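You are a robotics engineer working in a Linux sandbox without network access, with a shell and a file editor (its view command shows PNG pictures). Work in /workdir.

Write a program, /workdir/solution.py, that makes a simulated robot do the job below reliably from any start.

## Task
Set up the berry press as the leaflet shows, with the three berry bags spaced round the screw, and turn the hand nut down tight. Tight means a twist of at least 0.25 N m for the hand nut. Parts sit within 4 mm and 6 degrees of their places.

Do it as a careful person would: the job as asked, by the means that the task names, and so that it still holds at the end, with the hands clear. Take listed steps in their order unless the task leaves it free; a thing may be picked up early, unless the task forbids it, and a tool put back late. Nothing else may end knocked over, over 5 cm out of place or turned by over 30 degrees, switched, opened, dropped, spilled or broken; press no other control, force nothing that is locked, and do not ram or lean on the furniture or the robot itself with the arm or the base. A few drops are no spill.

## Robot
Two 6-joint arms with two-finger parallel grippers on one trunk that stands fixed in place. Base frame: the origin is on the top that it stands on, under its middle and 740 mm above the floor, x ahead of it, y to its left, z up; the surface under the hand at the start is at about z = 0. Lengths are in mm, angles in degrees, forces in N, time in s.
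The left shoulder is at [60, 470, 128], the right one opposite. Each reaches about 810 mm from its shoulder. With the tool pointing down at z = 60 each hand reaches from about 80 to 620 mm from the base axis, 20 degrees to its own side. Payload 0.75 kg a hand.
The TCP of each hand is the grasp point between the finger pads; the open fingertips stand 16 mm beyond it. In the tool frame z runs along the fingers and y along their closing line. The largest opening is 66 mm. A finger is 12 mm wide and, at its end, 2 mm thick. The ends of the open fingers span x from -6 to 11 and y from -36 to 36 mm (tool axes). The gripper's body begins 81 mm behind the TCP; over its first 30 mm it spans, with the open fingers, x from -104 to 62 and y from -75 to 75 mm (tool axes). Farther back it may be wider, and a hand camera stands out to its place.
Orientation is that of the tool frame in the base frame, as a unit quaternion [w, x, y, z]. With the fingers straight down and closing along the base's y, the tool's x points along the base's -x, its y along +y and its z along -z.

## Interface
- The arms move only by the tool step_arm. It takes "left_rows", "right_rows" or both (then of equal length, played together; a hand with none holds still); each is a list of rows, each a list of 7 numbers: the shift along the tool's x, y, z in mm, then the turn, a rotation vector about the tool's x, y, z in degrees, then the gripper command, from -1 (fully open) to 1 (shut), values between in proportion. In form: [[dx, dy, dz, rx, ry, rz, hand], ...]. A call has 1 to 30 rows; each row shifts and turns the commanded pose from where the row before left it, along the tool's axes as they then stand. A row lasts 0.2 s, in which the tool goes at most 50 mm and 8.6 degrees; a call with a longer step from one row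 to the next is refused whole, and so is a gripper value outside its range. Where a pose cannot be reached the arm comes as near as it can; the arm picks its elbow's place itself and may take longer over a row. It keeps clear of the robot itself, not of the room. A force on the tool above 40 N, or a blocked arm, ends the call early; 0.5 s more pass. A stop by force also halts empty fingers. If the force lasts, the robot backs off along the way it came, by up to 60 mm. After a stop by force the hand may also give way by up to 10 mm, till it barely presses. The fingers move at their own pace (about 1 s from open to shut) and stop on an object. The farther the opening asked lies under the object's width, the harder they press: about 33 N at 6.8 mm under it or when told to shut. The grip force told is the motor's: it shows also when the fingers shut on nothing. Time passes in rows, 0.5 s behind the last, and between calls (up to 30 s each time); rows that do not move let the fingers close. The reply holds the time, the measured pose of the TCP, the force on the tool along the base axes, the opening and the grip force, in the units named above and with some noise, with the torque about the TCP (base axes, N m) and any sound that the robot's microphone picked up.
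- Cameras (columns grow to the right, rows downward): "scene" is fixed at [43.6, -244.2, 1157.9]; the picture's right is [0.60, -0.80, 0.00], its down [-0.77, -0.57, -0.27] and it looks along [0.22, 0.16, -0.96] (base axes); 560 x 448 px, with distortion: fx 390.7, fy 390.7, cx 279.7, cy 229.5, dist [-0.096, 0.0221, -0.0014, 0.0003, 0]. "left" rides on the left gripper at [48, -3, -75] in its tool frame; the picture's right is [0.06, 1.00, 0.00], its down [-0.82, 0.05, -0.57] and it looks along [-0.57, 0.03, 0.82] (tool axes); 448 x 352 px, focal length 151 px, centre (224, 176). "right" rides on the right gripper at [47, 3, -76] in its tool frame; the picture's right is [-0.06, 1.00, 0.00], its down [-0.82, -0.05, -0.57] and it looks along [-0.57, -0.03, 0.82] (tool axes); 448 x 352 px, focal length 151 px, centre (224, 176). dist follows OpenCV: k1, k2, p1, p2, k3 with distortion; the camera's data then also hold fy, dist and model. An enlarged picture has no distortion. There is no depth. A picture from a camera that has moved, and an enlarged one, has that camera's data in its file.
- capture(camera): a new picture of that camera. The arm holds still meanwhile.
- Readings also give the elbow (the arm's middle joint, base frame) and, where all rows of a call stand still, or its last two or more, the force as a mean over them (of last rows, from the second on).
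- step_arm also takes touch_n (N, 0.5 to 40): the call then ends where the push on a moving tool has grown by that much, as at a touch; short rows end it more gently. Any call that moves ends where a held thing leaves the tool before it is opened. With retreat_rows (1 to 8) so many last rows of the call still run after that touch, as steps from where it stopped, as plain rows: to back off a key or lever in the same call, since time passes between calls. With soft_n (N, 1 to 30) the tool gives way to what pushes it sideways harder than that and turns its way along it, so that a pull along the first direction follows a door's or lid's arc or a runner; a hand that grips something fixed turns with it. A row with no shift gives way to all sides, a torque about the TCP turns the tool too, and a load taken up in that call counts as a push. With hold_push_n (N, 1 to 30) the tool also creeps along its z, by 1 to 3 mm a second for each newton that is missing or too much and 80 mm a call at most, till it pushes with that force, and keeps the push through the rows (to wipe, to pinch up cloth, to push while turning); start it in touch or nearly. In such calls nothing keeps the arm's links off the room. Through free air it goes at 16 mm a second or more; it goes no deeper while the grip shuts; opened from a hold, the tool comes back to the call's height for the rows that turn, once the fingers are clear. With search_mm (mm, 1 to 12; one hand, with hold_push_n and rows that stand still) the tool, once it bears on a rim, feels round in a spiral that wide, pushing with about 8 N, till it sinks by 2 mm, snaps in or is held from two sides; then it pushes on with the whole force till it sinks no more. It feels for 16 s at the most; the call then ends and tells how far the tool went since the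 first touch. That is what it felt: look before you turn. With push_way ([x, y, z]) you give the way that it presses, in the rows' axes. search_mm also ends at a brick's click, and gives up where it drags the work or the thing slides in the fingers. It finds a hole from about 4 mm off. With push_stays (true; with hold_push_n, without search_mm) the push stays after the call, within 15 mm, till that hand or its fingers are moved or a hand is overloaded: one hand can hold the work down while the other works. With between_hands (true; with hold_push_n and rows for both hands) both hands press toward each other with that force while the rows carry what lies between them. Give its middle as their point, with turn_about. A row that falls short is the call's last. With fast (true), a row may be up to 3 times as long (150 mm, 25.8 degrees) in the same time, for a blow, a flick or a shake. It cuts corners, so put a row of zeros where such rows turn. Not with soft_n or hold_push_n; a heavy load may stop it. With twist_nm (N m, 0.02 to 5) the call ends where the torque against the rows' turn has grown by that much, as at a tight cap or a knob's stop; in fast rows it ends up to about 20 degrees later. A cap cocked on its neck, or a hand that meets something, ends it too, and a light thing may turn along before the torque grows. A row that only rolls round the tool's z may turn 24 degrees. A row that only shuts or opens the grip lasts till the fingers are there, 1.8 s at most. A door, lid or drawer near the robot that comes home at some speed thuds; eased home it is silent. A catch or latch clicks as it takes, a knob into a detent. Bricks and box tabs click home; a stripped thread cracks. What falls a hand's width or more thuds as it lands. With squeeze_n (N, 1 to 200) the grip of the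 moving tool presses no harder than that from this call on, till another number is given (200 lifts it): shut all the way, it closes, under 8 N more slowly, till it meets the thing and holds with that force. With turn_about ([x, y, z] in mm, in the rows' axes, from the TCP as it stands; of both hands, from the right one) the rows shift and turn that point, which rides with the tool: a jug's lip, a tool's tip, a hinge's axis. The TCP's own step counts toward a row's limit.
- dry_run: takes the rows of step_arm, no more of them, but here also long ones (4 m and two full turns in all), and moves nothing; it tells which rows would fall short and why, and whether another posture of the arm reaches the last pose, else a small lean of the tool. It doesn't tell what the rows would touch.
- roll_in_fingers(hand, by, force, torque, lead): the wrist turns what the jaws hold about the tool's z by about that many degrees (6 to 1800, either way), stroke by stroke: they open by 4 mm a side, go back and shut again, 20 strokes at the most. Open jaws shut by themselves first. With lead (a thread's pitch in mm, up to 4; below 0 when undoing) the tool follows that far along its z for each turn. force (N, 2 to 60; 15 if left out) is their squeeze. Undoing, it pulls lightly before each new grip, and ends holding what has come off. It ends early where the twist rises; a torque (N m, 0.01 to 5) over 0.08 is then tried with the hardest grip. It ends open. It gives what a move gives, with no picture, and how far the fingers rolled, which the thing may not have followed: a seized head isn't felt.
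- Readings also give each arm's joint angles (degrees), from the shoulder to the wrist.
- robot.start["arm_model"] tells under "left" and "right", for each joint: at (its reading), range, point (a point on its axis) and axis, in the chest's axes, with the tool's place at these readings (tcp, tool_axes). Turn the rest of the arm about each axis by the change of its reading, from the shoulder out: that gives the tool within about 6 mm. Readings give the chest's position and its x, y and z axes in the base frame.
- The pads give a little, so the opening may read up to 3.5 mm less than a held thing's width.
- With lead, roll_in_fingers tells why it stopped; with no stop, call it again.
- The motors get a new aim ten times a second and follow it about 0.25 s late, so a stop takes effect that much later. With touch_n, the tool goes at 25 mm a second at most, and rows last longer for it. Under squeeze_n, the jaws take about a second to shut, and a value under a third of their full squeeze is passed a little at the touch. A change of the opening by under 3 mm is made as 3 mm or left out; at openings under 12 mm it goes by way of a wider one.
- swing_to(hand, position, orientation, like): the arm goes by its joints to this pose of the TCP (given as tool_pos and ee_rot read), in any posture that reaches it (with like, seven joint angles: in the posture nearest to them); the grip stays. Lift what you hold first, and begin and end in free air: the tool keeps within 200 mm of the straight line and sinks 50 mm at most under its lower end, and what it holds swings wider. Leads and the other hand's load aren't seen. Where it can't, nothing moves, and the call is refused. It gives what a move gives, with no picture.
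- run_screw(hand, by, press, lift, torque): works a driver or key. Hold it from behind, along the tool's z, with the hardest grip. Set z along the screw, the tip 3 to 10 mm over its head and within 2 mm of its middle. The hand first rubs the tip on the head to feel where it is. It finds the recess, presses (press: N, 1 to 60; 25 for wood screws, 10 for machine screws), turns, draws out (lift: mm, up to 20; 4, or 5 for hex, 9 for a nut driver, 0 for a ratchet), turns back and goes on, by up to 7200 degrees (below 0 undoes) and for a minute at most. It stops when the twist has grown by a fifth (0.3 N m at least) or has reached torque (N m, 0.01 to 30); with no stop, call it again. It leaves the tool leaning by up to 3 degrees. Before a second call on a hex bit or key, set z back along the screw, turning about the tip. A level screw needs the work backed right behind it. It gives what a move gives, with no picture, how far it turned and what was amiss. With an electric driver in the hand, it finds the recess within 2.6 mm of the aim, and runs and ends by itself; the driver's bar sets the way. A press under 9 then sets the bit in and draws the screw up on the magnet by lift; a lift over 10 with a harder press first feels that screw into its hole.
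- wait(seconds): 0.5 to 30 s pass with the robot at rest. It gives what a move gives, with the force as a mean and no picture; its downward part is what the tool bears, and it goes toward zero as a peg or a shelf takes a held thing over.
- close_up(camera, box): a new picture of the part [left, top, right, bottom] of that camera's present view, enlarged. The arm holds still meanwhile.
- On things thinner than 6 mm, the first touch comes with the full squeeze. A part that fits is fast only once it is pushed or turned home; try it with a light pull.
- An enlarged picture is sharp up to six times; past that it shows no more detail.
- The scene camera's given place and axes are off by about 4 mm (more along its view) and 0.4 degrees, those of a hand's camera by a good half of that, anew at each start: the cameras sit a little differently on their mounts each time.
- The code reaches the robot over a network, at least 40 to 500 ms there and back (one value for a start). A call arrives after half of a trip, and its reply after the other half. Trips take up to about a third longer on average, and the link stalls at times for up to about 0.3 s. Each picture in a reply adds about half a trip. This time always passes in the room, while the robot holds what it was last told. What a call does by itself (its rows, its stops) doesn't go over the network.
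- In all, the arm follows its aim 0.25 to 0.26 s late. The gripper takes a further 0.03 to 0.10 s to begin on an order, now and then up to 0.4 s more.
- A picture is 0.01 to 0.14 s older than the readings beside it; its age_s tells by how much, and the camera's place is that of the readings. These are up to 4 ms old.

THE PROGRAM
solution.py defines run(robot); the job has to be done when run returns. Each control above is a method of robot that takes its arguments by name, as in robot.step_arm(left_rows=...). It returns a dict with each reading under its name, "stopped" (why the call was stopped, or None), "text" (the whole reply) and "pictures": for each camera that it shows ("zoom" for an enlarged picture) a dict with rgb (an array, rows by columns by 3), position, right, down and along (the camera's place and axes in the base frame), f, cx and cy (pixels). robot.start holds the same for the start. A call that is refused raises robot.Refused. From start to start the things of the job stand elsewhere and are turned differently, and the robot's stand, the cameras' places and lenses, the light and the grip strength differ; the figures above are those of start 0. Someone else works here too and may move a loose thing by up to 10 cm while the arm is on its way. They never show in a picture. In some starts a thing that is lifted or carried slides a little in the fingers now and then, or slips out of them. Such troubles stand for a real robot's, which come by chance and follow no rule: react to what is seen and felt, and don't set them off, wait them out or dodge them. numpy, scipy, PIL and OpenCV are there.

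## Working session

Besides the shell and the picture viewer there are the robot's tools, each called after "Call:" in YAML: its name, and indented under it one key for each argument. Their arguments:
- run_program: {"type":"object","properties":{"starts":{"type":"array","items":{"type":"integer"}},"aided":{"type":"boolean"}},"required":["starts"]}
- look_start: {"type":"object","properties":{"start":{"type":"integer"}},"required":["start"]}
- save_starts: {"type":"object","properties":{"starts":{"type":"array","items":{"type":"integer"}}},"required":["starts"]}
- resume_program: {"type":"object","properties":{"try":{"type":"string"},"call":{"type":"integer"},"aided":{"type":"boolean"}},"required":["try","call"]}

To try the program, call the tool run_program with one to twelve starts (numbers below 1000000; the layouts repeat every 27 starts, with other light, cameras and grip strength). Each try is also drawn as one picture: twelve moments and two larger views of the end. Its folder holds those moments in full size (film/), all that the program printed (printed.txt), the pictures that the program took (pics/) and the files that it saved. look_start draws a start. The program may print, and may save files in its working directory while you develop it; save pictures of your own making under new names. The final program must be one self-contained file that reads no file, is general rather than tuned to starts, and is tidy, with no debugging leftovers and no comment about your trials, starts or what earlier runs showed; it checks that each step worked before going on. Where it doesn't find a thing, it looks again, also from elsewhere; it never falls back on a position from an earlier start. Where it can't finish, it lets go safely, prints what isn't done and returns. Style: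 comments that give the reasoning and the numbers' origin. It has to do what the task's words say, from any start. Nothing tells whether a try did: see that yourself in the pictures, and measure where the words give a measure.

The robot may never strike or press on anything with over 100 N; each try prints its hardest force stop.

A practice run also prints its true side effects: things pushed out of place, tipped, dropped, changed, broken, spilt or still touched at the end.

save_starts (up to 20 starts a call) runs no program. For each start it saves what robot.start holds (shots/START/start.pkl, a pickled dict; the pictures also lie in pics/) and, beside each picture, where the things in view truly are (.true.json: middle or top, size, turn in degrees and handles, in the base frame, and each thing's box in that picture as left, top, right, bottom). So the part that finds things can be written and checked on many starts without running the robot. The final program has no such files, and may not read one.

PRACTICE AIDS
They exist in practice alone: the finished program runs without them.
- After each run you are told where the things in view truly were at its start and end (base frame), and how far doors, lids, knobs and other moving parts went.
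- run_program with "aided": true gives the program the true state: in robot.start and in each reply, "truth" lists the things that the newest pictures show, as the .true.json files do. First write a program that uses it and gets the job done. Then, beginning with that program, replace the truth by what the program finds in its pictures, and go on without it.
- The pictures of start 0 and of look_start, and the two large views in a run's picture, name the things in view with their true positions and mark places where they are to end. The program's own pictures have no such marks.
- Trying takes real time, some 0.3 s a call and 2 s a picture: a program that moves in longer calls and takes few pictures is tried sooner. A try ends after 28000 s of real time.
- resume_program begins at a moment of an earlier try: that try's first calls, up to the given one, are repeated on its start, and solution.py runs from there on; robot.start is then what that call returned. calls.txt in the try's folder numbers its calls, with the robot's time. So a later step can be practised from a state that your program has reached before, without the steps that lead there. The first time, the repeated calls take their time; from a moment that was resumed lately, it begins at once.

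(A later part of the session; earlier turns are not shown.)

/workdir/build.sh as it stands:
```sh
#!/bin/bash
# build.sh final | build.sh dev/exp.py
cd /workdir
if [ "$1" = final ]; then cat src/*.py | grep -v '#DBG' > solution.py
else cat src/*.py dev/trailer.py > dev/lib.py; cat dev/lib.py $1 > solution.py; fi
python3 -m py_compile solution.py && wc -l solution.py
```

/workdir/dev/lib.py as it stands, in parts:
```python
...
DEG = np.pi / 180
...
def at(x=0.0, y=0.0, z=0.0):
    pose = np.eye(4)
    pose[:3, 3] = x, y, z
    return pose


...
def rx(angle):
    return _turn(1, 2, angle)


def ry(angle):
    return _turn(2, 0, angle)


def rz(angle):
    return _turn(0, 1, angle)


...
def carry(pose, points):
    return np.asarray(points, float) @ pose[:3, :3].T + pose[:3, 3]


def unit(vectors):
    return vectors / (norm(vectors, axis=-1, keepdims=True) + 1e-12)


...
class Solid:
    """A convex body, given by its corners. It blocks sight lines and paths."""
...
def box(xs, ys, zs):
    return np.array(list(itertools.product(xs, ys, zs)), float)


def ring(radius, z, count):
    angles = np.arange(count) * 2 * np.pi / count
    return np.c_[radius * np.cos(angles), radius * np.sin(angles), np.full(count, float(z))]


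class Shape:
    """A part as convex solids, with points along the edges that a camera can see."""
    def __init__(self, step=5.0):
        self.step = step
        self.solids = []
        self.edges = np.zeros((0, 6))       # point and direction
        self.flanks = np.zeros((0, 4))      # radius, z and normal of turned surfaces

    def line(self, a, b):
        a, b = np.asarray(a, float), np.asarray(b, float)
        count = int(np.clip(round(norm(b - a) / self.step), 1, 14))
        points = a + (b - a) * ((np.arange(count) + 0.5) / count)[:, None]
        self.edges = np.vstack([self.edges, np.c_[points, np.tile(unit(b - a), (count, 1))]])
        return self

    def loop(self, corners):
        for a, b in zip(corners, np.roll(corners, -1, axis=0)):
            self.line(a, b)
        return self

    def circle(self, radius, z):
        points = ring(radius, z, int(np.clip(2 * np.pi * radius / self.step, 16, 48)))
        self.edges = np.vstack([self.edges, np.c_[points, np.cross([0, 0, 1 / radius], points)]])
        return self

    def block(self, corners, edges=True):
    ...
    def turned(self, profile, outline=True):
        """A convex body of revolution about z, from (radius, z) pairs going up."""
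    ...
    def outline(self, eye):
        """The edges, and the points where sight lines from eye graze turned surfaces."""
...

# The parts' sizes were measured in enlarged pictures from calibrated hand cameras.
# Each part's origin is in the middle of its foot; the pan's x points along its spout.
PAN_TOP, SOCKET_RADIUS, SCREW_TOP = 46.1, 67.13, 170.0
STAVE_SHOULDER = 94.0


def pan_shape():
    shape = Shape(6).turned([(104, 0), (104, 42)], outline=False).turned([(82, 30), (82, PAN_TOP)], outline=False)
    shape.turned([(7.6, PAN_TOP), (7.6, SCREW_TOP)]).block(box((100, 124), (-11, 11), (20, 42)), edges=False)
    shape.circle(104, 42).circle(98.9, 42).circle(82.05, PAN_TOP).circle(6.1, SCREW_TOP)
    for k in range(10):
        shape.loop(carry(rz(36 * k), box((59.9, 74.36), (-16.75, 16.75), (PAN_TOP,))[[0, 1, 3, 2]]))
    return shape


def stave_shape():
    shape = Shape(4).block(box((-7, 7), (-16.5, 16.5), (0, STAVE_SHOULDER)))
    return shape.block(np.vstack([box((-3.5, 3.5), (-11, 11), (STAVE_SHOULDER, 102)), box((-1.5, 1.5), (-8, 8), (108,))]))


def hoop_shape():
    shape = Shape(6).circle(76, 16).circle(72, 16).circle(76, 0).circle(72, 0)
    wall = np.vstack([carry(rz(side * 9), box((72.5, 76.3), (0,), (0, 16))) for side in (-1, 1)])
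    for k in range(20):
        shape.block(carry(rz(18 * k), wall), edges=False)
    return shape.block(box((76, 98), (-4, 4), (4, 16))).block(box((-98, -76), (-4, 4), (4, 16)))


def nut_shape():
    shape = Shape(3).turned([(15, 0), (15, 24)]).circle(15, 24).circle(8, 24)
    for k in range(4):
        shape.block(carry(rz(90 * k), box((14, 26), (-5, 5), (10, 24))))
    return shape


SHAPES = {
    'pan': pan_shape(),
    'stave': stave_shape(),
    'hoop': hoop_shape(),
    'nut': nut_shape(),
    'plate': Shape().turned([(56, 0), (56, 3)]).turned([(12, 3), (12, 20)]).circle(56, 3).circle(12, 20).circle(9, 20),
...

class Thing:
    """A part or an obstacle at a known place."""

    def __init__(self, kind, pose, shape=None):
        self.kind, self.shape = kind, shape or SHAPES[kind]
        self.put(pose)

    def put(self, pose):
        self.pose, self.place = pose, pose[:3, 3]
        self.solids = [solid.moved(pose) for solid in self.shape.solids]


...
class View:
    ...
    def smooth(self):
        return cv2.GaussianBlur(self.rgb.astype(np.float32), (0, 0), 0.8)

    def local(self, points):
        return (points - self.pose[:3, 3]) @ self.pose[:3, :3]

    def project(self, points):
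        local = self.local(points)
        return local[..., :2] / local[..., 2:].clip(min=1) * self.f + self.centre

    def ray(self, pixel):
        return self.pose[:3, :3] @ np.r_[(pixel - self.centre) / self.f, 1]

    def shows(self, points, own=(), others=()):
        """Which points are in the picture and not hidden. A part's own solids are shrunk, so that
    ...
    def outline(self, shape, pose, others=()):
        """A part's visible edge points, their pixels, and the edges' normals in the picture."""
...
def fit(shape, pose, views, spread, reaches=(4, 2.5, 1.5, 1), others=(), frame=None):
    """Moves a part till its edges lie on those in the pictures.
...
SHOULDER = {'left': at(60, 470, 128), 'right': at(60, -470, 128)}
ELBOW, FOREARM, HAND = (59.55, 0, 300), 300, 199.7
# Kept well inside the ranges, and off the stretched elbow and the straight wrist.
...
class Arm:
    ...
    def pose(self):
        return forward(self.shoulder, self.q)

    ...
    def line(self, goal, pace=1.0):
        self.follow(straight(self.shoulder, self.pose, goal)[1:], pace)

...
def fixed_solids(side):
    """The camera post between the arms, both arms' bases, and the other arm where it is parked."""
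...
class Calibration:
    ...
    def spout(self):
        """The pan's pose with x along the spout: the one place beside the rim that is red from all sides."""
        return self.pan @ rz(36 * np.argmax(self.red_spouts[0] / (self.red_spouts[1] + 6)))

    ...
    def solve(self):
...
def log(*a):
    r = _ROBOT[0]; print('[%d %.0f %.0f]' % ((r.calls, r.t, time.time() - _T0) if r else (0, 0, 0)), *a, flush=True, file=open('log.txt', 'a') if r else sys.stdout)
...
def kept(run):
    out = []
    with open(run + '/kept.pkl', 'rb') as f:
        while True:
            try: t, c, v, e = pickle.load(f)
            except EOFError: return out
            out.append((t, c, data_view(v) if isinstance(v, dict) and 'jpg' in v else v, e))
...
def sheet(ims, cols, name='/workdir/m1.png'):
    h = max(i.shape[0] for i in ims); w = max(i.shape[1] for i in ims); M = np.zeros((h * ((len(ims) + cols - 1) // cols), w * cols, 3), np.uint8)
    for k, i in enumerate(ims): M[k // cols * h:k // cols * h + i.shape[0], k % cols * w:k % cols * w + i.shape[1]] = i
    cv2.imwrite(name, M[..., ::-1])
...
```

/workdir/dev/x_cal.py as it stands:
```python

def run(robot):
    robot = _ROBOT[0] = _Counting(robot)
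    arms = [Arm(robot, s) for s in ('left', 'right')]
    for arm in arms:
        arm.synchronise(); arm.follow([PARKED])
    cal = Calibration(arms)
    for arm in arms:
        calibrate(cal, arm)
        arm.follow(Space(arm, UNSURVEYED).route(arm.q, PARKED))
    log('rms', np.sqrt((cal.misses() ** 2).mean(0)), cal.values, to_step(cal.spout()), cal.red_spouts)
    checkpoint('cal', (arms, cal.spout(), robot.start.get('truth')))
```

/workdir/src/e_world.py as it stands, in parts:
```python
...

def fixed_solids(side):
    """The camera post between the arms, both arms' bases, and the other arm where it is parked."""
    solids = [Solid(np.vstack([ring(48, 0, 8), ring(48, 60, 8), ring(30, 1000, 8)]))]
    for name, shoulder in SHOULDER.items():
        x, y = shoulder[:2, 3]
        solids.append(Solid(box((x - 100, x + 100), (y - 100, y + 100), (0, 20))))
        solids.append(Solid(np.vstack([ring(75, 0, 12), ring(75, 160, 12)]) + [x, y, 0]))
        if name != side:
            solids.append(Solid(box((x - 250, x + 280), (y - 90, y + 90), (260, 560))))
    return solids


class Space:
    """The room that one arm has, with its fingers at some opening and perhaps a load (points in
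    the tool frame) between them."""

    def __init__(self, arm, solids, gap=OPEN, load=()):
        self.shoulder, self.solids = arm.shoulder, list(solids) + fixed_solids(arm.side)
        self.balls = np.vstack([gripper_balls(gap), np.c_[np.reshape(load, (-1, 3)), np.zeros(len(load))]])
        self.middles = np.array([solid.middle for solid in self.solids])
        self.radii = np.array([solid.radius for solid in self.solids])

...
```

View /workdir/m1.png

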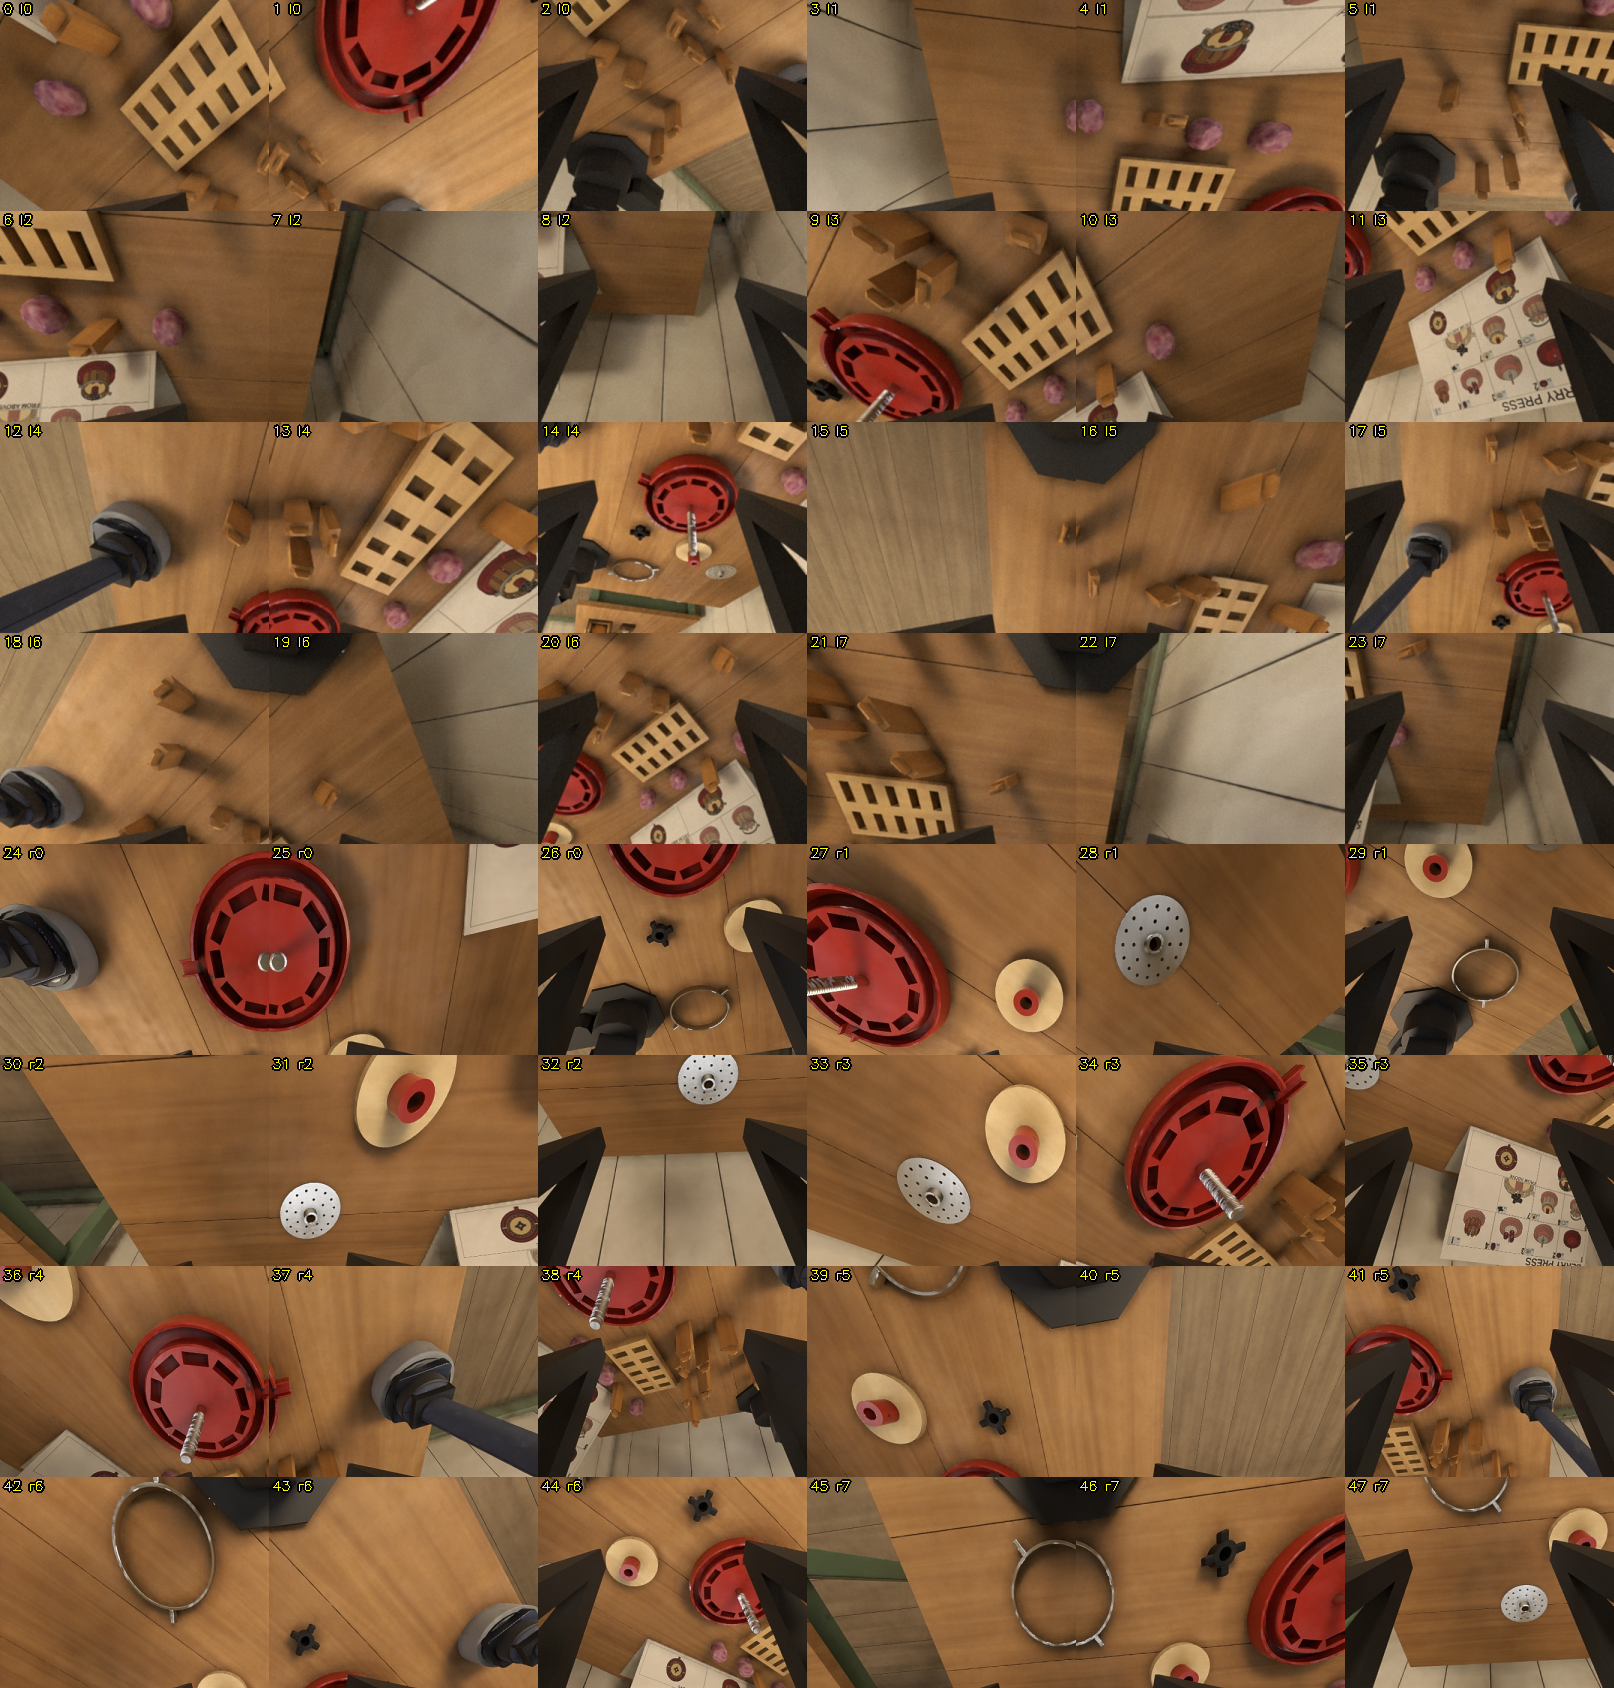

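```bash
cd /workdir/dev; cat > t3.py <<'E'
from lib import *
K=kept('../runs/013_start0'); V=[v for t,c,v,e in K if t=='survey']
def grid(v,sc=2):
    im=cv2.resize((255*(v.rgb/255)**.7).astype(np.uint8),None,fx=sc,fy=sc)
    return im
def draw(im,v,S,sc=2,col=(0,255,0)):
    on=abs(S.corners@S.planes[:,:3].T+S.planes[:,3])<1e-3
    for i,j in itertools.combinations(range(len(S.corners)),2):
        if (on[i]&on[j]).sum()>=2:
            P=S.corners[i]+(S.corners[j]-S.corners[i])*np.linspace(0,1,20)[:,None]
            for p in v.project(P[v.local(P)[:,2]>20])*sc: cv2.circle(im,(int(p[0]),int(p[1])),1,col,-1)
if __name__=='__main__':
  ims=[]
  for i in (11,35,12,37,2,26):
    v=V[i]; im=grid(v,1.6)
    for a,c in((20,(0,255,0)),(30,(255,255,0))):
        P=at(524,110)@ry(a); draw(im,v,Solid(np.vstack([carry(P,box((0,),(-210,210),(0,297))),carry(at(524,110),box((297*np.sin(a*DEG),),(-210,210),(0,)))])),1.6,c) if i in(11,35) else 0
    for S in fixed_solids('left')[:5]: draw(im,v,S,1.6,(0,255,255)) if i not in(11,35) else 0
    ims.append(im)
  sheet(ims,2)
E
python3 t3.py
```

```text
(no output)
```

View /workdir/m1.png

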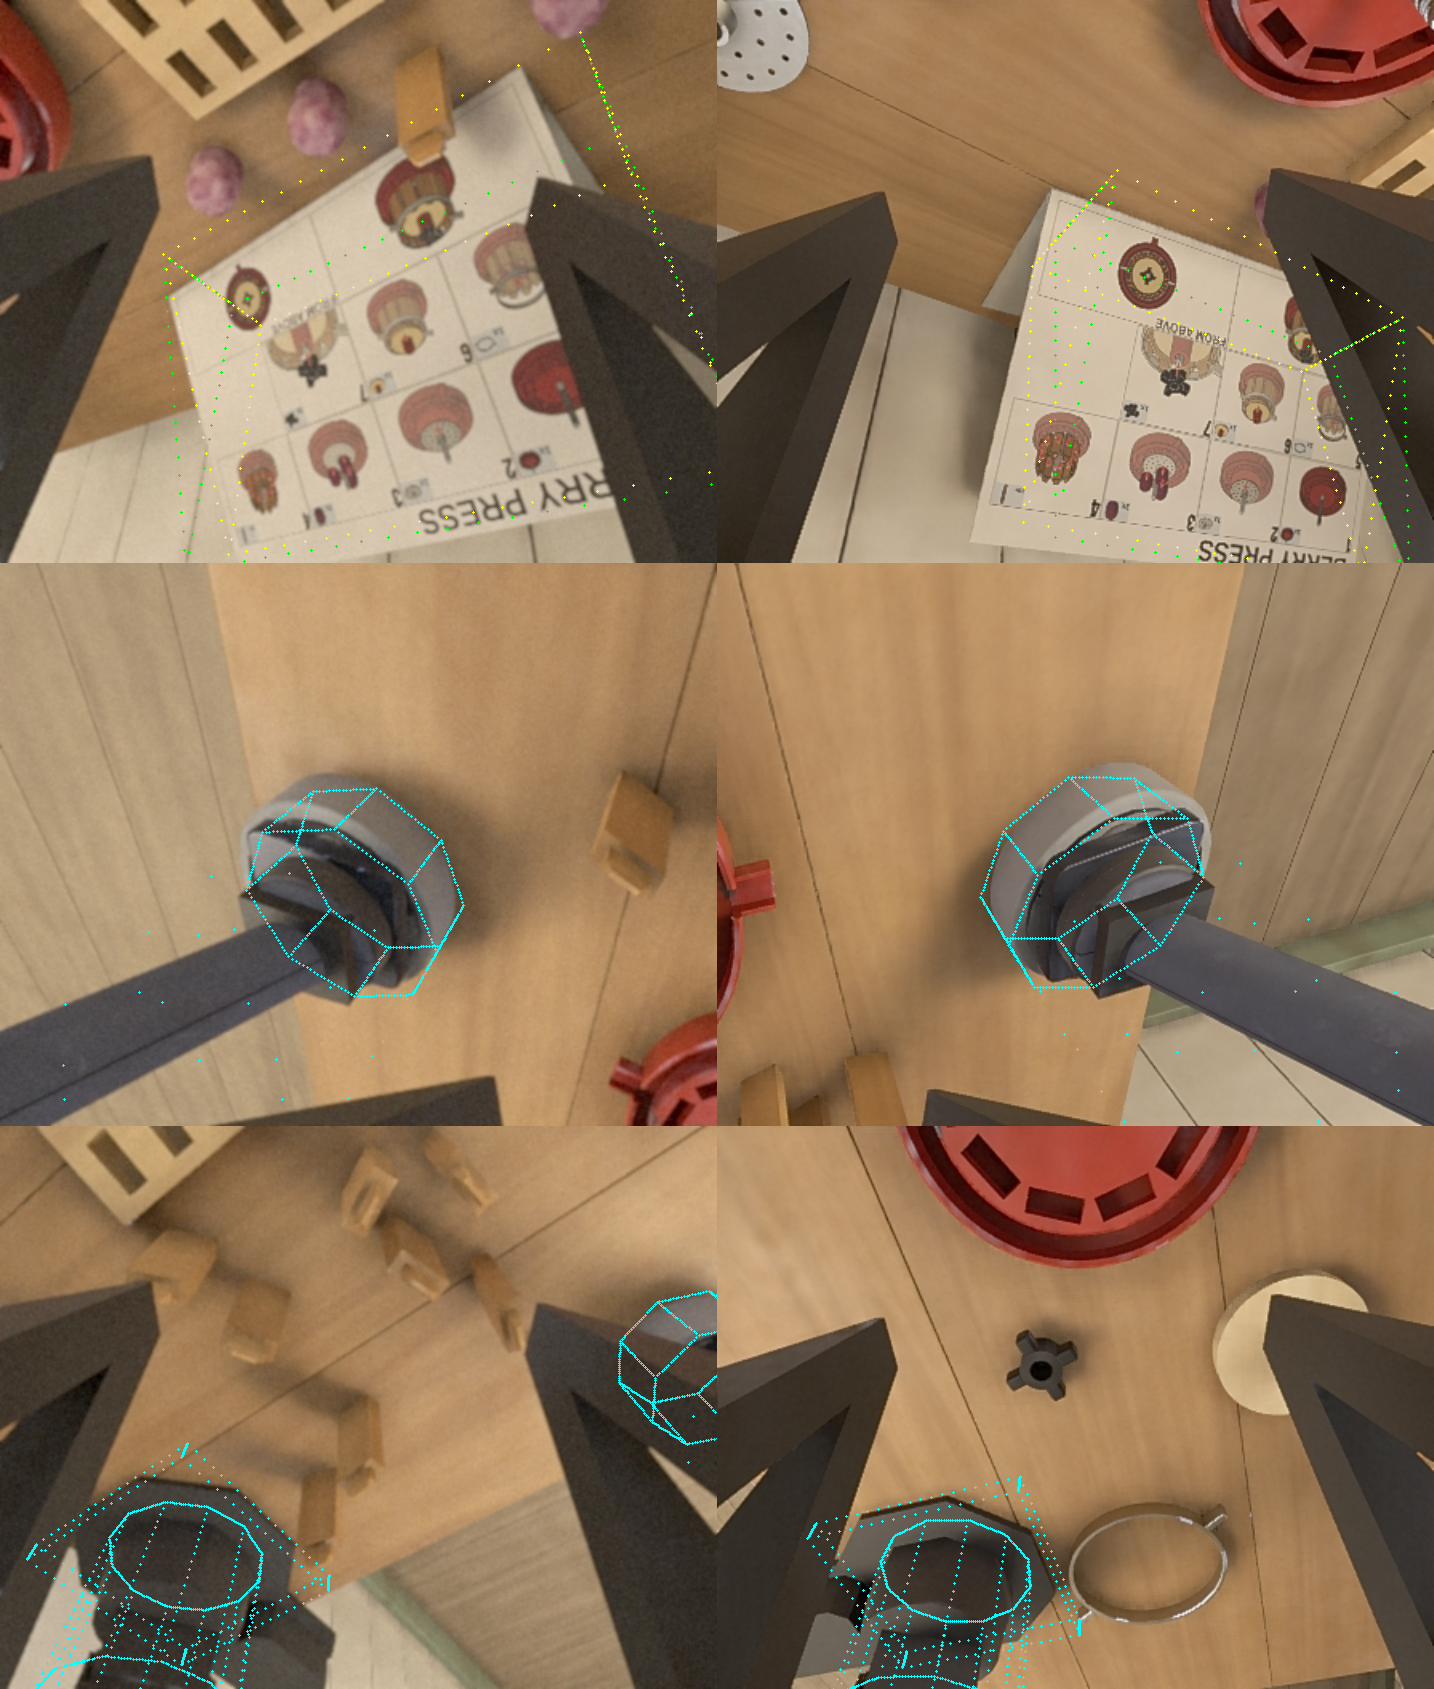

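```bash
cd /workdir/dev; cat > t4.py <<'E'
from t3 import *
def onz(v,p,z=0): r=v.ray(np.array(p)/1.6); return v.pose[:3,3]+r*(z-v.pose[2,3])/r[2]
def tri(*L):
    A=0;b=0
    for v,p in L: r=unit(v.ray(np.array(p)/1.6)); M=np.eye(3)-np.outer(r,r); A=A+M; b=b+M@v.pose[:3,3]
    return np.linalg.solve(A,b)
print(onz(V[11],(170,298)),onz(V[11],(522,68)),onz(V[35],(335,188)),onz(V[35],(266,305)),tri((V[11],(238,553)),(V[35],(254,542))))
K=kept('../runs/013_start8'); W=[v for t,c,v,e in K if t=='survey']; ims=[]
for v,ids,z in ((W,(15,18,19,21,22),19),(W,(39,40,42,43,45,46),19)):
    y0=470 if ids[0]<24 else -470
    g=np.mgrid[220:-100:-.5,y0+160:y0-160:-.5,z:z+1].reshape(3,640,640).transpose(1,2,0).astype(np.float32); best=np.zeros((640,640)); im=np.zeros((640,640,3),np.uint8)
    for i in ids:
        v=W[i]; p=v.project(g).astype(np.float32); ok=(p>0).all(2)&(p<v.size-1).all(2); d=unit(v.pose[:3,3]-g)[...,2]*ok
        c=cv2.remap((255*(v.rgb/255)**.5).astype(np.uint8),p,None,cv2.INTER_LINEAR); im[d>best]=c[d>best]; best=np.maximum(best,d)
    for k in range(0,640,40): im[k,::4]=im[::4,k]=(0,255,0)
    ims.append(im)
for i in (2,5,26,29): ims.append(cv2.resize((255*(W[i].rgb[150:]/255)**.5).astype(np.uint8),None,fx=1.42,fy=1.42))
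M=np.vstack([np.hstack(ims[:2])[:,:1272],np.hstack(ims[2:4]),np.hstack(ims[4:6])]); cv2.imwrite('../m1.png',M[...,::-1])
E
python3 t4.py
```

```text
[ 577.35 -150.72    0.  ] [527.05 277.2    0.  ] [ 570.12 -137.73    0.  ] [ 759.13 -114.96    0.  ] [ 710.44 -124.1   255.51]
```

View /workdir/m1.png

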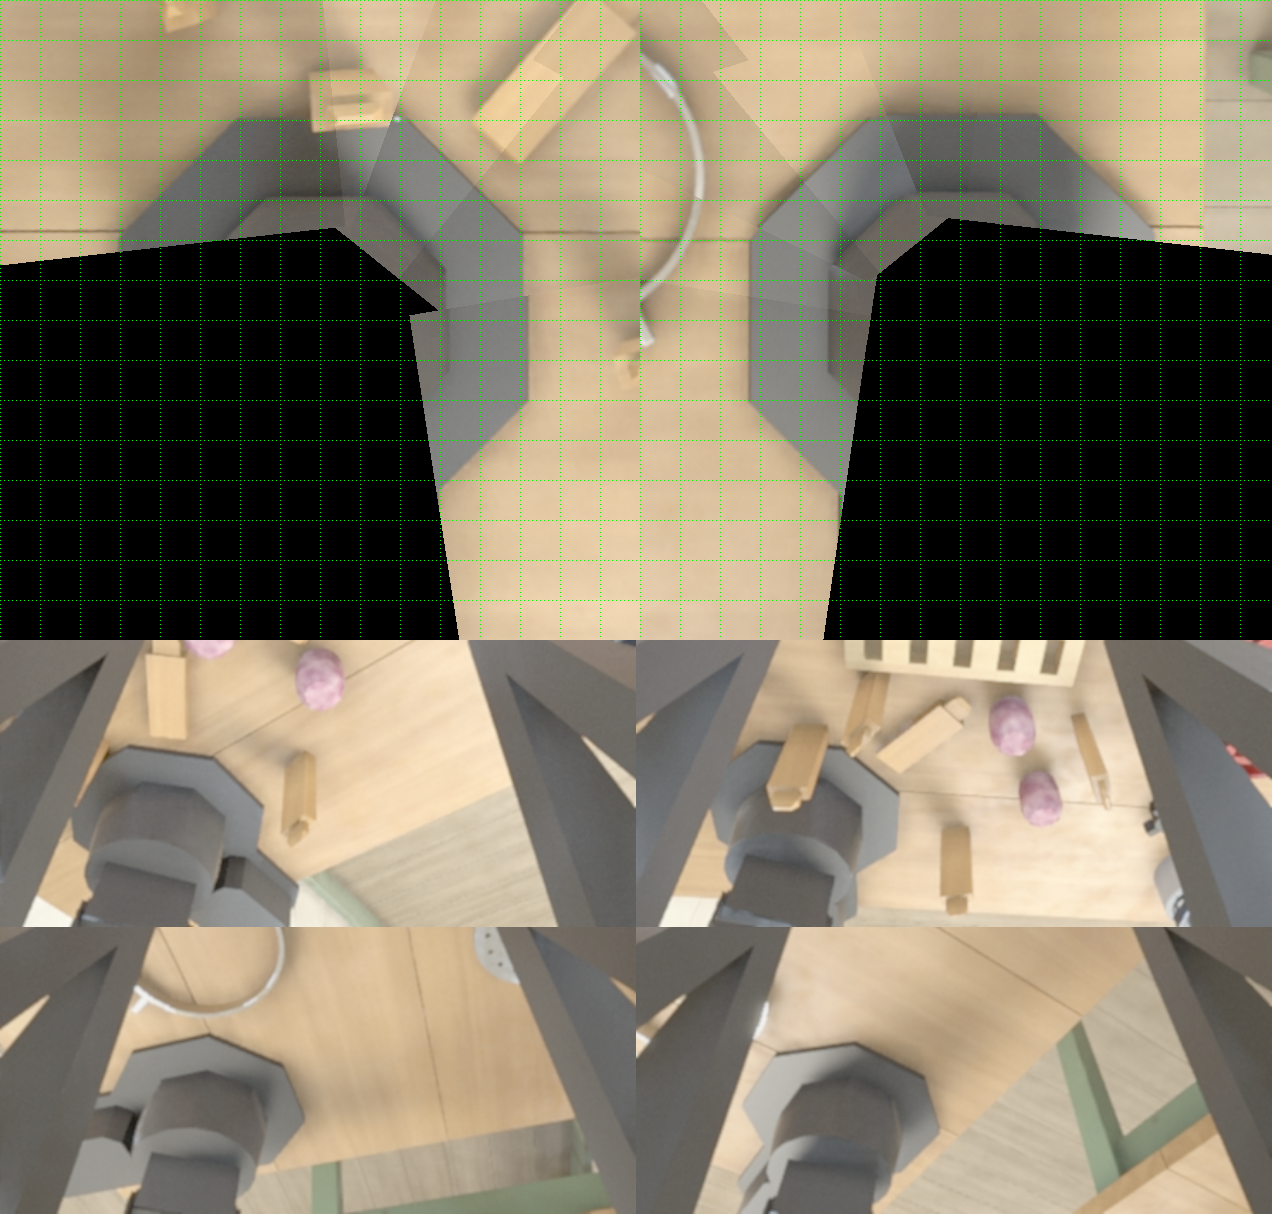

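```bash
cd /workdir; python3 - <<'E'
s=open('src/b_shapes.py').read()
s=s.replace('''        self.flanks = np.zeros((0, 4))      # radius, z and normal of turned surfaces
''','''        self.flanks = np.zeros((0, 4))      # radius, z and normal of turned surfaces
        self.tints = np.zeros((0, 5))       # point, colour and how much that colour counts there

    def tint(self, points, colour, weight):
        self.tints = np.vstack([self.tints, [[*point, colour, weight / len(points)] for point in points]])
        return self
''')
a=s.index("# The parts' sizes"); b=s.index('class Thing')
s=s[:a]+'''# The parts' sizes were measured in enlarged pictures from calibrated hand cameras.
# Each part's origin is in the middle of its foot; the pan's x points along its spout.
PAN_TOP, SOCKET_FLOOR, SOCKET_RADIUS, SCREW_TOP = 46.1, 30.0, 67.13, 170.0
PLATE_TOP, BAG_TOP, STAVE_SHOULDER, STAVE_TOP, RAM_TOP = 2.5, 50.0, 90.0, 108.0, 56.0
PINK, GREY = 3, 4       # the colours' layers in a survey


def pan_shape():
    shape = Shape(6).turned([(104, 0), (104, 42)], outline=False).turned([(82, 30), (82, PAN_TOP)], outline=False)
    shape.turned([(7.6, PAN_TOP), (7.6, SCREW_TOP)]).block(box((100, 124), (-11, 11), (20, 42)), edges=False)
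    shape.circle(104, 42).circle(98.9, 42).circle(82.05, PAN_TOP).circle(6.1, SCREW_TOP)
    for k in range(10):
        shape.loop(carry(rz(36 * k), box((59.9, 74.36), (-16.75, 16.75), (PAN_TOP,))[[0, 1, 3, 2]]))
    return shape


def plate_shape():
    shape = Shape(4).turned([(57, 0), (57, PLATE_TOP)]).turned([(12.5, PLATE_TOP), (12.5, 19.5)])
    shape.circle(57, PLATE_TOP).circle(12.5, PLATE_TOP).circle(12.5, 19.5).circle(8.65, 19.5)
    return shape.tint(ring(40, PLATE_TOP, 12), GREY, 0.3).tint(ring(68, 0, 12), GREY, -0.3)


def bag_shape():
    shape = Shape(3).turned([(14.5, 0), (18.5, 3), (21.2, 8), (21.8, 25), (20.6, 42), (17.5, 47), (12.6, BAG_TOP)])
    for z in (15, 33):
        shape.tint(ring(16, z, 10), PINK, 1).tint(ring(38, z, 12), PINK, -0.5)
    return shape.circle(12.6, BAG_TOP - 0.5)


def stave_shape():
    """x runs through the thickness. The foot has a chamfer of 2 mm, the tenon a taper."""
    shape = Shape(4).block(box((-7, 7), (-16.5, 16.5), (2, STAVE_SHOULDER)))
    return shape.block(np.vstack([box((-3, 3), (-11, 11), (STAVE_SHOULDER, 102)), box((-1.2, 1.2), (-7, 7), (STAVE_TOP,))]))


def hoop_shape():
    """x runs through the lugs."""
    shape = Shape(4).circle(76.2, 16).circle(72, 16).circle(76.2, 0).circle(72, 0)
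    wall = np.vstack([carry(rz(side * 9), box((72.5, 76.7), (0,), (0, 16))) for side in (-1, 1)])
    for k in range(20):
        shape.block(carry(rz(18 * k), wall), edges=False)
    return shape.block(box((76, 97.8), (-3, 3), (0, 16))).block(box((-97.8, -76), (-3, 3), (0, 16)))


def ram_shape():
    shape = Shape(4).turned([(56.2, 0), (56.2, 16)]).turned([(19, 16), (19, RAM_TOP)])
    return shape.circle(56.2, 0).circle(56.2, 16).circle(19, 16).circle(19, RAM_TOP).circle(8.9, RAM_TOP)


def nut_shape():
    shape = Shape(3).turned([(16, 0), (16, 23.8)]).circle(16, 0).circle(16, 23.8).circle(8.2, 23.8)
    for k in range(4):
        shape.block(carry(rz(90 * k), box((15, 28.4), (-5.4, 5.4), (9.3, 22.5))))
    return shape


def rack_shape():
    shape = Shape(8).block(box((-54, 54), (-100, 100), (0, 23.8)))
    for x, y in itertools.product((-26, 26), range(-76, 77, 38)):
        shape.loop(box((x - 17.4, x + 17.4), (y - 7.9, y + 7.9), (23.8,))[[0, 1, 3, 2]])
    return shape


def leaflet_shape():
    """An A3 sheet that leans back by 30 degrees on a stand; the origin is under its front edge."""
    shape = Shape(8).block(np.vstack([box((0, 190), (-210, 210), (0,)), box((148,), (-210, 210), (257,))]), edges=False)
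    shape.line((0, -210, 0), (0, 210, 0)).line((0, -210, 0), (74, -210, 128)).line((0, 210, 0), (74, 210, 128))
    across = np.linspace(-200, 200, 12)
    return shape.tint(box((9,), across, (15,)), GREY, 1).tint(box((-12,), across, (0,)), GREY, -1) \\
                .tint(box((9, 19), (-200, 200), (15,)), GREY, 0.5).tint(box((9, 19), (-222, 222), (15,)), GREY, -0.5)


SHAPES = {'pan': pan_shape(), 'plate': plate_shape(), 'bag': bag_shape(), 'stave': stave_shape(), 'hoop': hoop_shape(),
          'ram': ram_shape(), 'nut': nut_shape(), 'rack': rack_shape(), 'leaflet': leaflet_shape()}


'''+s[b:]
s=s.replace("    def __init__(self, kind, pose, shape=None):\n        self.kind, self.shape = kind, shape or SHAPES[kind]","    def __init__(self, kind, pose):\n        self.kind, self.shape = kind, SHAPES[kind]")
open('src/b_shapes.py','w').write(s)
s=open('src/e_world.py').read()
a=s.index('def fixed_solids'); b=s.index('class Space')
s=s[:a]+'''def octagon(width, top):
    return carry(rz(22.5), np.vstack([ring(width / 2 / np.cos(22.5 * DEG), z, 8) for z in (0, top)]))


# The camera post between the arms, and each arm's base plate, column, shoulder and wiring box.
POST = [Solid(octagon(110, 110)), Solid(np.vstack([box((-45, 30), (-30, 30), (100,)), box((-150, 30), (-30, 30), (900,))]))]
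BASES = [Solid(corners + [*shoulder[:2, 3], 0]) for shoulder in SHOULDER.values()
         for corners in (octagon(203, 7), octagon(134, 82), octagon(116, 150), box((-200, -60), (-65, 65), (0, 70)))]


def parked_arm(side):
    x, y = SHOULDER[side][:2, 3]
    return Solid(box((x - 250, x + 170), (y - 90, y + 90), (240, 560)))


'''+s[b:]
s=s.replace("list(solids) + fixed_solids(arm.side)","list(solids) + POST + BASES + [parked_arm(OTHER[arm.side])]")
open('src/e_world.py','w').write(s)
s=open('src/d_arm.py').read()
s=s.replace("ELBOW, FOREARM, HAND =","OTHER = {'left': 'right', 'right': 'left'}\nELBOW, FOREARM, HAND =")
open('src/d_arm.py','w').write(s)
E
cat > src/g_survey.py <<'E'


# ---------------------------------------------------------------- finding the parts

def features(view, solids):
    """Per pixel: what an edge there would mean if it were level (cos and sin of twice its bearing)
    or upright, how pink and how grey it is, and last how much the pixel counts."""
    image = view.smooth()
    gx, gy = (cv2.Sobel(image, -1, *order) / 8 for order in ((1, 0), (0, 1)))
    power = (gx * gx + gy * gy).sum(2)
    angle = np.arctan2(2 * (gx * gy).sum(2), (gx * gx - gy * gy).sum(2)) / 2
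    u, v = np.meshgrid(*((np.arange(size) - centre) / view.f for size, centre in zip(view.size, view.centre)))
    rays = unit(np.dstack([u, v, np.ones_like(u)]) @ view.pose[:3, :3].T)
    # An edge in the picture stands for a plane through the camera; these are the planes' normals.
    x, y, z = np.moveaxis(unit(np.dstack([np.cos(angle), np.sin(angle), -u * np.cos(angle) - v * np.sin(angle)]) @ view.pose[:3, :3].T), 2, 0)
    edges = np.dstack([(y * y - x * x) / (1 - z * z), -2 * x * y / (1 - z * z), 1 - 2 * z * z / (1.001 - rays[..., 2] ** 2)])
    edges = np.float32(edges * (power / (power + 3.0 ** 2))[..., None])
    edges = cv2.GaussianBlur(edges, (0, 0), 1.2) - cv2.blur(edges, (21, 21))
    # Wood has far more green than blue; the bags have not, and far more red than green.
    red, green, blue = np.moveaxis(np.log(image + 4), 2, 0)
    pink = np.clip((0.2 - (green - blue)) / 0.15, 0, 1) * np.clip((red - green - 0.12) / 0.1, 0, 1) * np.clip((0.95 - red + blue) / 0.2, 0, 1)
    grey = np.clip((0.6 - abs(red - blue)) / 0.2, 0, 1) * np.clip((0.25 - red + green) / 0.1, 0, 1) * np.clip((green - 4.1) / 0.3, 0, 1)
    coarse = rays[2::4, 2::4]
    table = view.pose[:3, 3] + coarse * view.pose[2, 3] / (-coarse[..., 2:]).clip(min=0.05)
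    seen = view.shows(table.reshape(-1, 3), others=solids).reshape(table.shape[:2])
    weight = cv2.resize(cv2.erode(np.float32(seen), np.ones((3, 3))), view.size) * (-rays[..., 2] - 0.3).clip(0, 0.5) * 2
    return np.float32(np.dstack([edges, pink, grey, np.ones_like(pink)]) * weight[..., None])


class Volume:
    """The features of many pictures, laid onto level planes over the table and averaged. A real edge
    falls on the same cell from all sides, so even a stave of the table's own colour stands out."""
    LEVELS = np.array([1, 8, 15, 23, 33, 45, 56, 67, 78, 90, 102, 108])
    CELL, CORNER, CELLS, RIM = 2, np.array([-130, -700]), (480, 700), 120

    def __init__(self, views, solids):
        sums = np.zeros((len(self.LEVELS), *self.CELLS, 6), np.float32)
        for view in views:
            layers = features(view, solids)
            lens = np.array([[view.f, 0, view.centre[0]], [0, view.f, view.centre[1]], [0, 0, 1]]) @ inv(view.pose)[:3]
            for total, z in zip(sums, self.LEVELS):
                cells = np.array([[0, self.CELL, self.CORNER[0]], [self.CELL, 0, self.CORNER[1]], [0, 0, z], [0, 0, 1]])
                total += cv2.warpPerspective(layers, lens @ cells, self.CELLS[::-1], flags=cv2.INTER_LINEAR | cv2.WARP_INVERSE_MAP)
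        self.layers = np.pad(np.moveaxis(sums[..., :5] / (sums[..., 5:] + 1.5), 3, 1), [(0, 0)] * 2 + [(self.RIM, self.RIM)] * 2)

    def match(self, shape, pose):
        """How well a part in this attitude fits, for every place on the table."""
        edges = shape.edges[::len(shape.edges) // 130 + 1]
        x, y, z = (edges[:, 3:] @ pose[:3, :3].T).T
        marks = [(point, layer, weight / len(edges)) for layer, weights in enumerate((x * x - y * y, 2 * x * y, z * z))
                 for point, weight in zip(edges[:, :3], weights) if abs(weight) > 0.3]
        score = np.zeros(self.CELLS, np.float32)
        for point, layer, weight in marks + [(tint[:3], int(tint[3]), tint[4]) for tint in shape.tints]:
            point = carry(pose, point)
            i, j = (point[:2] / self.CELL).round().astype(int) + self.RIM
            cells = self.layers[abs(self.LEVELS - point[2]).argmin(), layer, i:i + self.CELLS[0], j:j + self.CELLS[1]]
            cv2.scaleAdd(cells, weight, score, score)
        return score

    def peaks(self, shape, attitudes, count):
        """The likeliest poses, with their scores."""
        best, which = np.zeros(self.CELLS, np.float32), np.zeros(self.CELLS, int)
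        for k, attitude in enumerate(attitudes):
            score = self.match(shape, attitude)
            which[score > best] = k
            best = np.maximum(best, score)
        cells = np.argwhere((best == cv2.dilate(best, np.ones((9, 9)))) & (best > 0))
        cells = cells[np.argsort(-best[tuple(cells.T)])[:count]]
        return [(best[i, j], at(*self.CORNER + [i * self.CELL, j * self.CELL]) @ attitudes[which[i, j]]) for i, j in cells]


FLAT = at(z=7) @ ry(90) @ at(z=-54)
ON_EDGE = at(z=16.5) @ rx(90) @ at(z=-54)


def turns(period, step, attitude=np.eye(4)):
    return [rz(yaw) @ attitude for yaw in np.arange(-period / 2, period / 2, step)]


ATTITUDES = {'leaflet': turns(50, 2.5), 'rack': turns(180, 4), 'plate': turns(1, 1), 'ram': turns(1, 1), 'hoop': turns(180, 6),
             'nut': turns(90, 7.5), 'bag': turns(1, 1), 'stave': turns(180, 10)}
ON_TABLE = [6, 6, 0.5, 0.1, 0.1, 6]
E
./build.sh dev/x_cal.py; cd dev; cat > t_sur.py <<'E'
from lib import *
import sys
def best_views(V,shape,pose,others,n=5):
    c=[(len(v.outline(shape,pose,others)[0])*v.f/norm(pose[:3,3]-v.pose[:3,3]),i) for i,v in enumerate(V)]
    return [V[i] for s,i in sorted(c)[::-1][:n] if s>5]
for run in sys.argv[1:]:
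    K=kept('../runs/'+run); pan,_,T=K[-1][3]; V=[v for t,c,v,e in K if t=='survey']; t0=time.time()
    known=Thing('pan',pan).solids+POST+BASES
    vol=Volume(V,[]); print('vol',time.time()-t0)
    names={'plate':'drain plate','bag':'berry bag'}
    for kind,att in list(ATTITUDES.items())+[('stave',turns(360,7.5,FLAT)),('stave',turns(360,7.5,ON_EDGE))]:
        t0=time.time(); P=vol.peaks(SHAPES[kind],att,{'bag':5,'stave':14 if len(att)<20 else 4}.get(kind,3)); print(kind,'%.1f s'%(time.time()-t0))
        tr=np.array([t['centre'] for t in T if t['name']==names.get(kind,kind)] or [[0,0,0]])
        for s,p in P:
            vs=best_views(V,SHAPES[kind],p,known); p2,share,n=fit(SHAPES[kind],p,vs,ON_TABLE,(3,2,1.5),known)
            c=carry(p2,[0,0,54*(kind=='stave')]); print('   %.3f share %.2f n %4d'%(s,share,n),c[:2].round(),'off %.0f'%norm(tr[:,:2]-c[:2],axis=1).min())
    L=vol.layers[:,:,120:-120,120:-120]
    ims=[np.dstack([np.clip(x*255,0,255).astype(np.uint8)]*3)[::-1,::-1] for x in (np.hypot(L[9,0],L[9,1])*2.5,L[3:9,2].mean(0)*3,L[3,3],L[0,4])]
    sheet(ims,2)
E
python3 t_sur.py 013_start0
```

```text
1011 solution.py
vol 3.3489480018615723
leaflet 0.1 s
   1.165 share 0.67 n  125 [544.  68.] off 549
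   0.720 share 0.31 n  129 [557. -68.] off 562
   0.663 share 0.38 n  136 [562. -49.] off 564
rack 0.5 s
   0.327 share 0.83 n  965 [366. 165.] off 401
   0.226 share 0.67 n  957 [365. 127.] off 387
   0.216 share 0.64 n  955 [367. 203.] off 419
plate 0.0 s
   0.542 share 0.79 n  497 [ 556. -404.] off 16
   0.165 share 0.30 n   65 [-15.  -0.] off 707
   0.160 share 0.36 n  452 [580. 235.] off 633
ram 0.0 s
   0.239 share 0.71 n  751 [ 395. -302.] off 14
   0.160 share 0.47 n  776 [ 555. -404.] off 183
   0.055 share 0.34 n  658 [ 97. 312.] off 682
hoop 0.3 s
   0.113 share 0.70 n  892 [ 244. -503.] off 14
   0.066 share 0.24 n  716 [ 792. -435.] off 538
   0.066 share 0.29 n  673 [ 819. -583.] off 567
nut 0.1 s
   0.168 share 0.53 n  895 [ 212. -262.] off 337
   0.101 share 0.46 n  914 [ 555. -404.] off 686
   0.069 share 0.28 n  867 [364.  71.] off 371
bag 0.0 s
   1.520 share 0.46 n  246 [468. 138.] off 10
   1.481 share 0.37 n  226 [481. 318.] off 172
   1.394 share 0.61 n  236 [469.  31.] off 10
   0.452 share 0.35 n  236 [ 413. -300.] off 346
   0.405 share 0.35 n  134 [356. -69.] off 160
stave 0.2 s
   0.168 share 0.69 n  601 [482. 218.] off 7
   0.157 share 0.74 n  521 [104. 232.] off 4
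   0.142 share 0.81 n  612 [296. 375.] off 4
   0.135 share 0.69 n  552 [225.  79.] off 7
   0.135 share 0.76 n  606 [224. 229.] off 4
   0.134 share 0.79 n  574 [141.  96.] off 6
   0.121 share 0.70 n  587 [199. 125.] off 6
   0.118 share 0.64 n  567 [279. 248.] off 4
   0.110 share 0.72 n  472 [ 66. 297.] off 2
   0.092 share 0.66 n  589 [246. 124.] off 7
   0.087 share 0.34 n  565 [ 393. -302.] off 417
   0.087 share 0.43 n  346 [252. 670.] off 294
   0.084 share 0.47 n  332 [250. 658.] off 283
   0.083 share 0.29 n  491 [107. 265.] off 32
stave 0.3 s
   0.109 share 0.27 n  443 [332. 527.] off 152
   0.097 share 0.30 n  567 [ 543. -497.] off 658
   0.092 share 0.36 n  536 [ 159. -191.] off 282
   0.092 share 0.25 n  501 [382. 507.] off 153
stave 0.3 s
   0.095 share 0.35 n  501 [374. 130.] off 122
   0.089 share 0.34 n  593 [ 773. -540.] off 817
   0.088 share 0.52 n  274 [249. 644.] off 269
   0.082 share 0.24 n  375 [295. 684.] off 305
```

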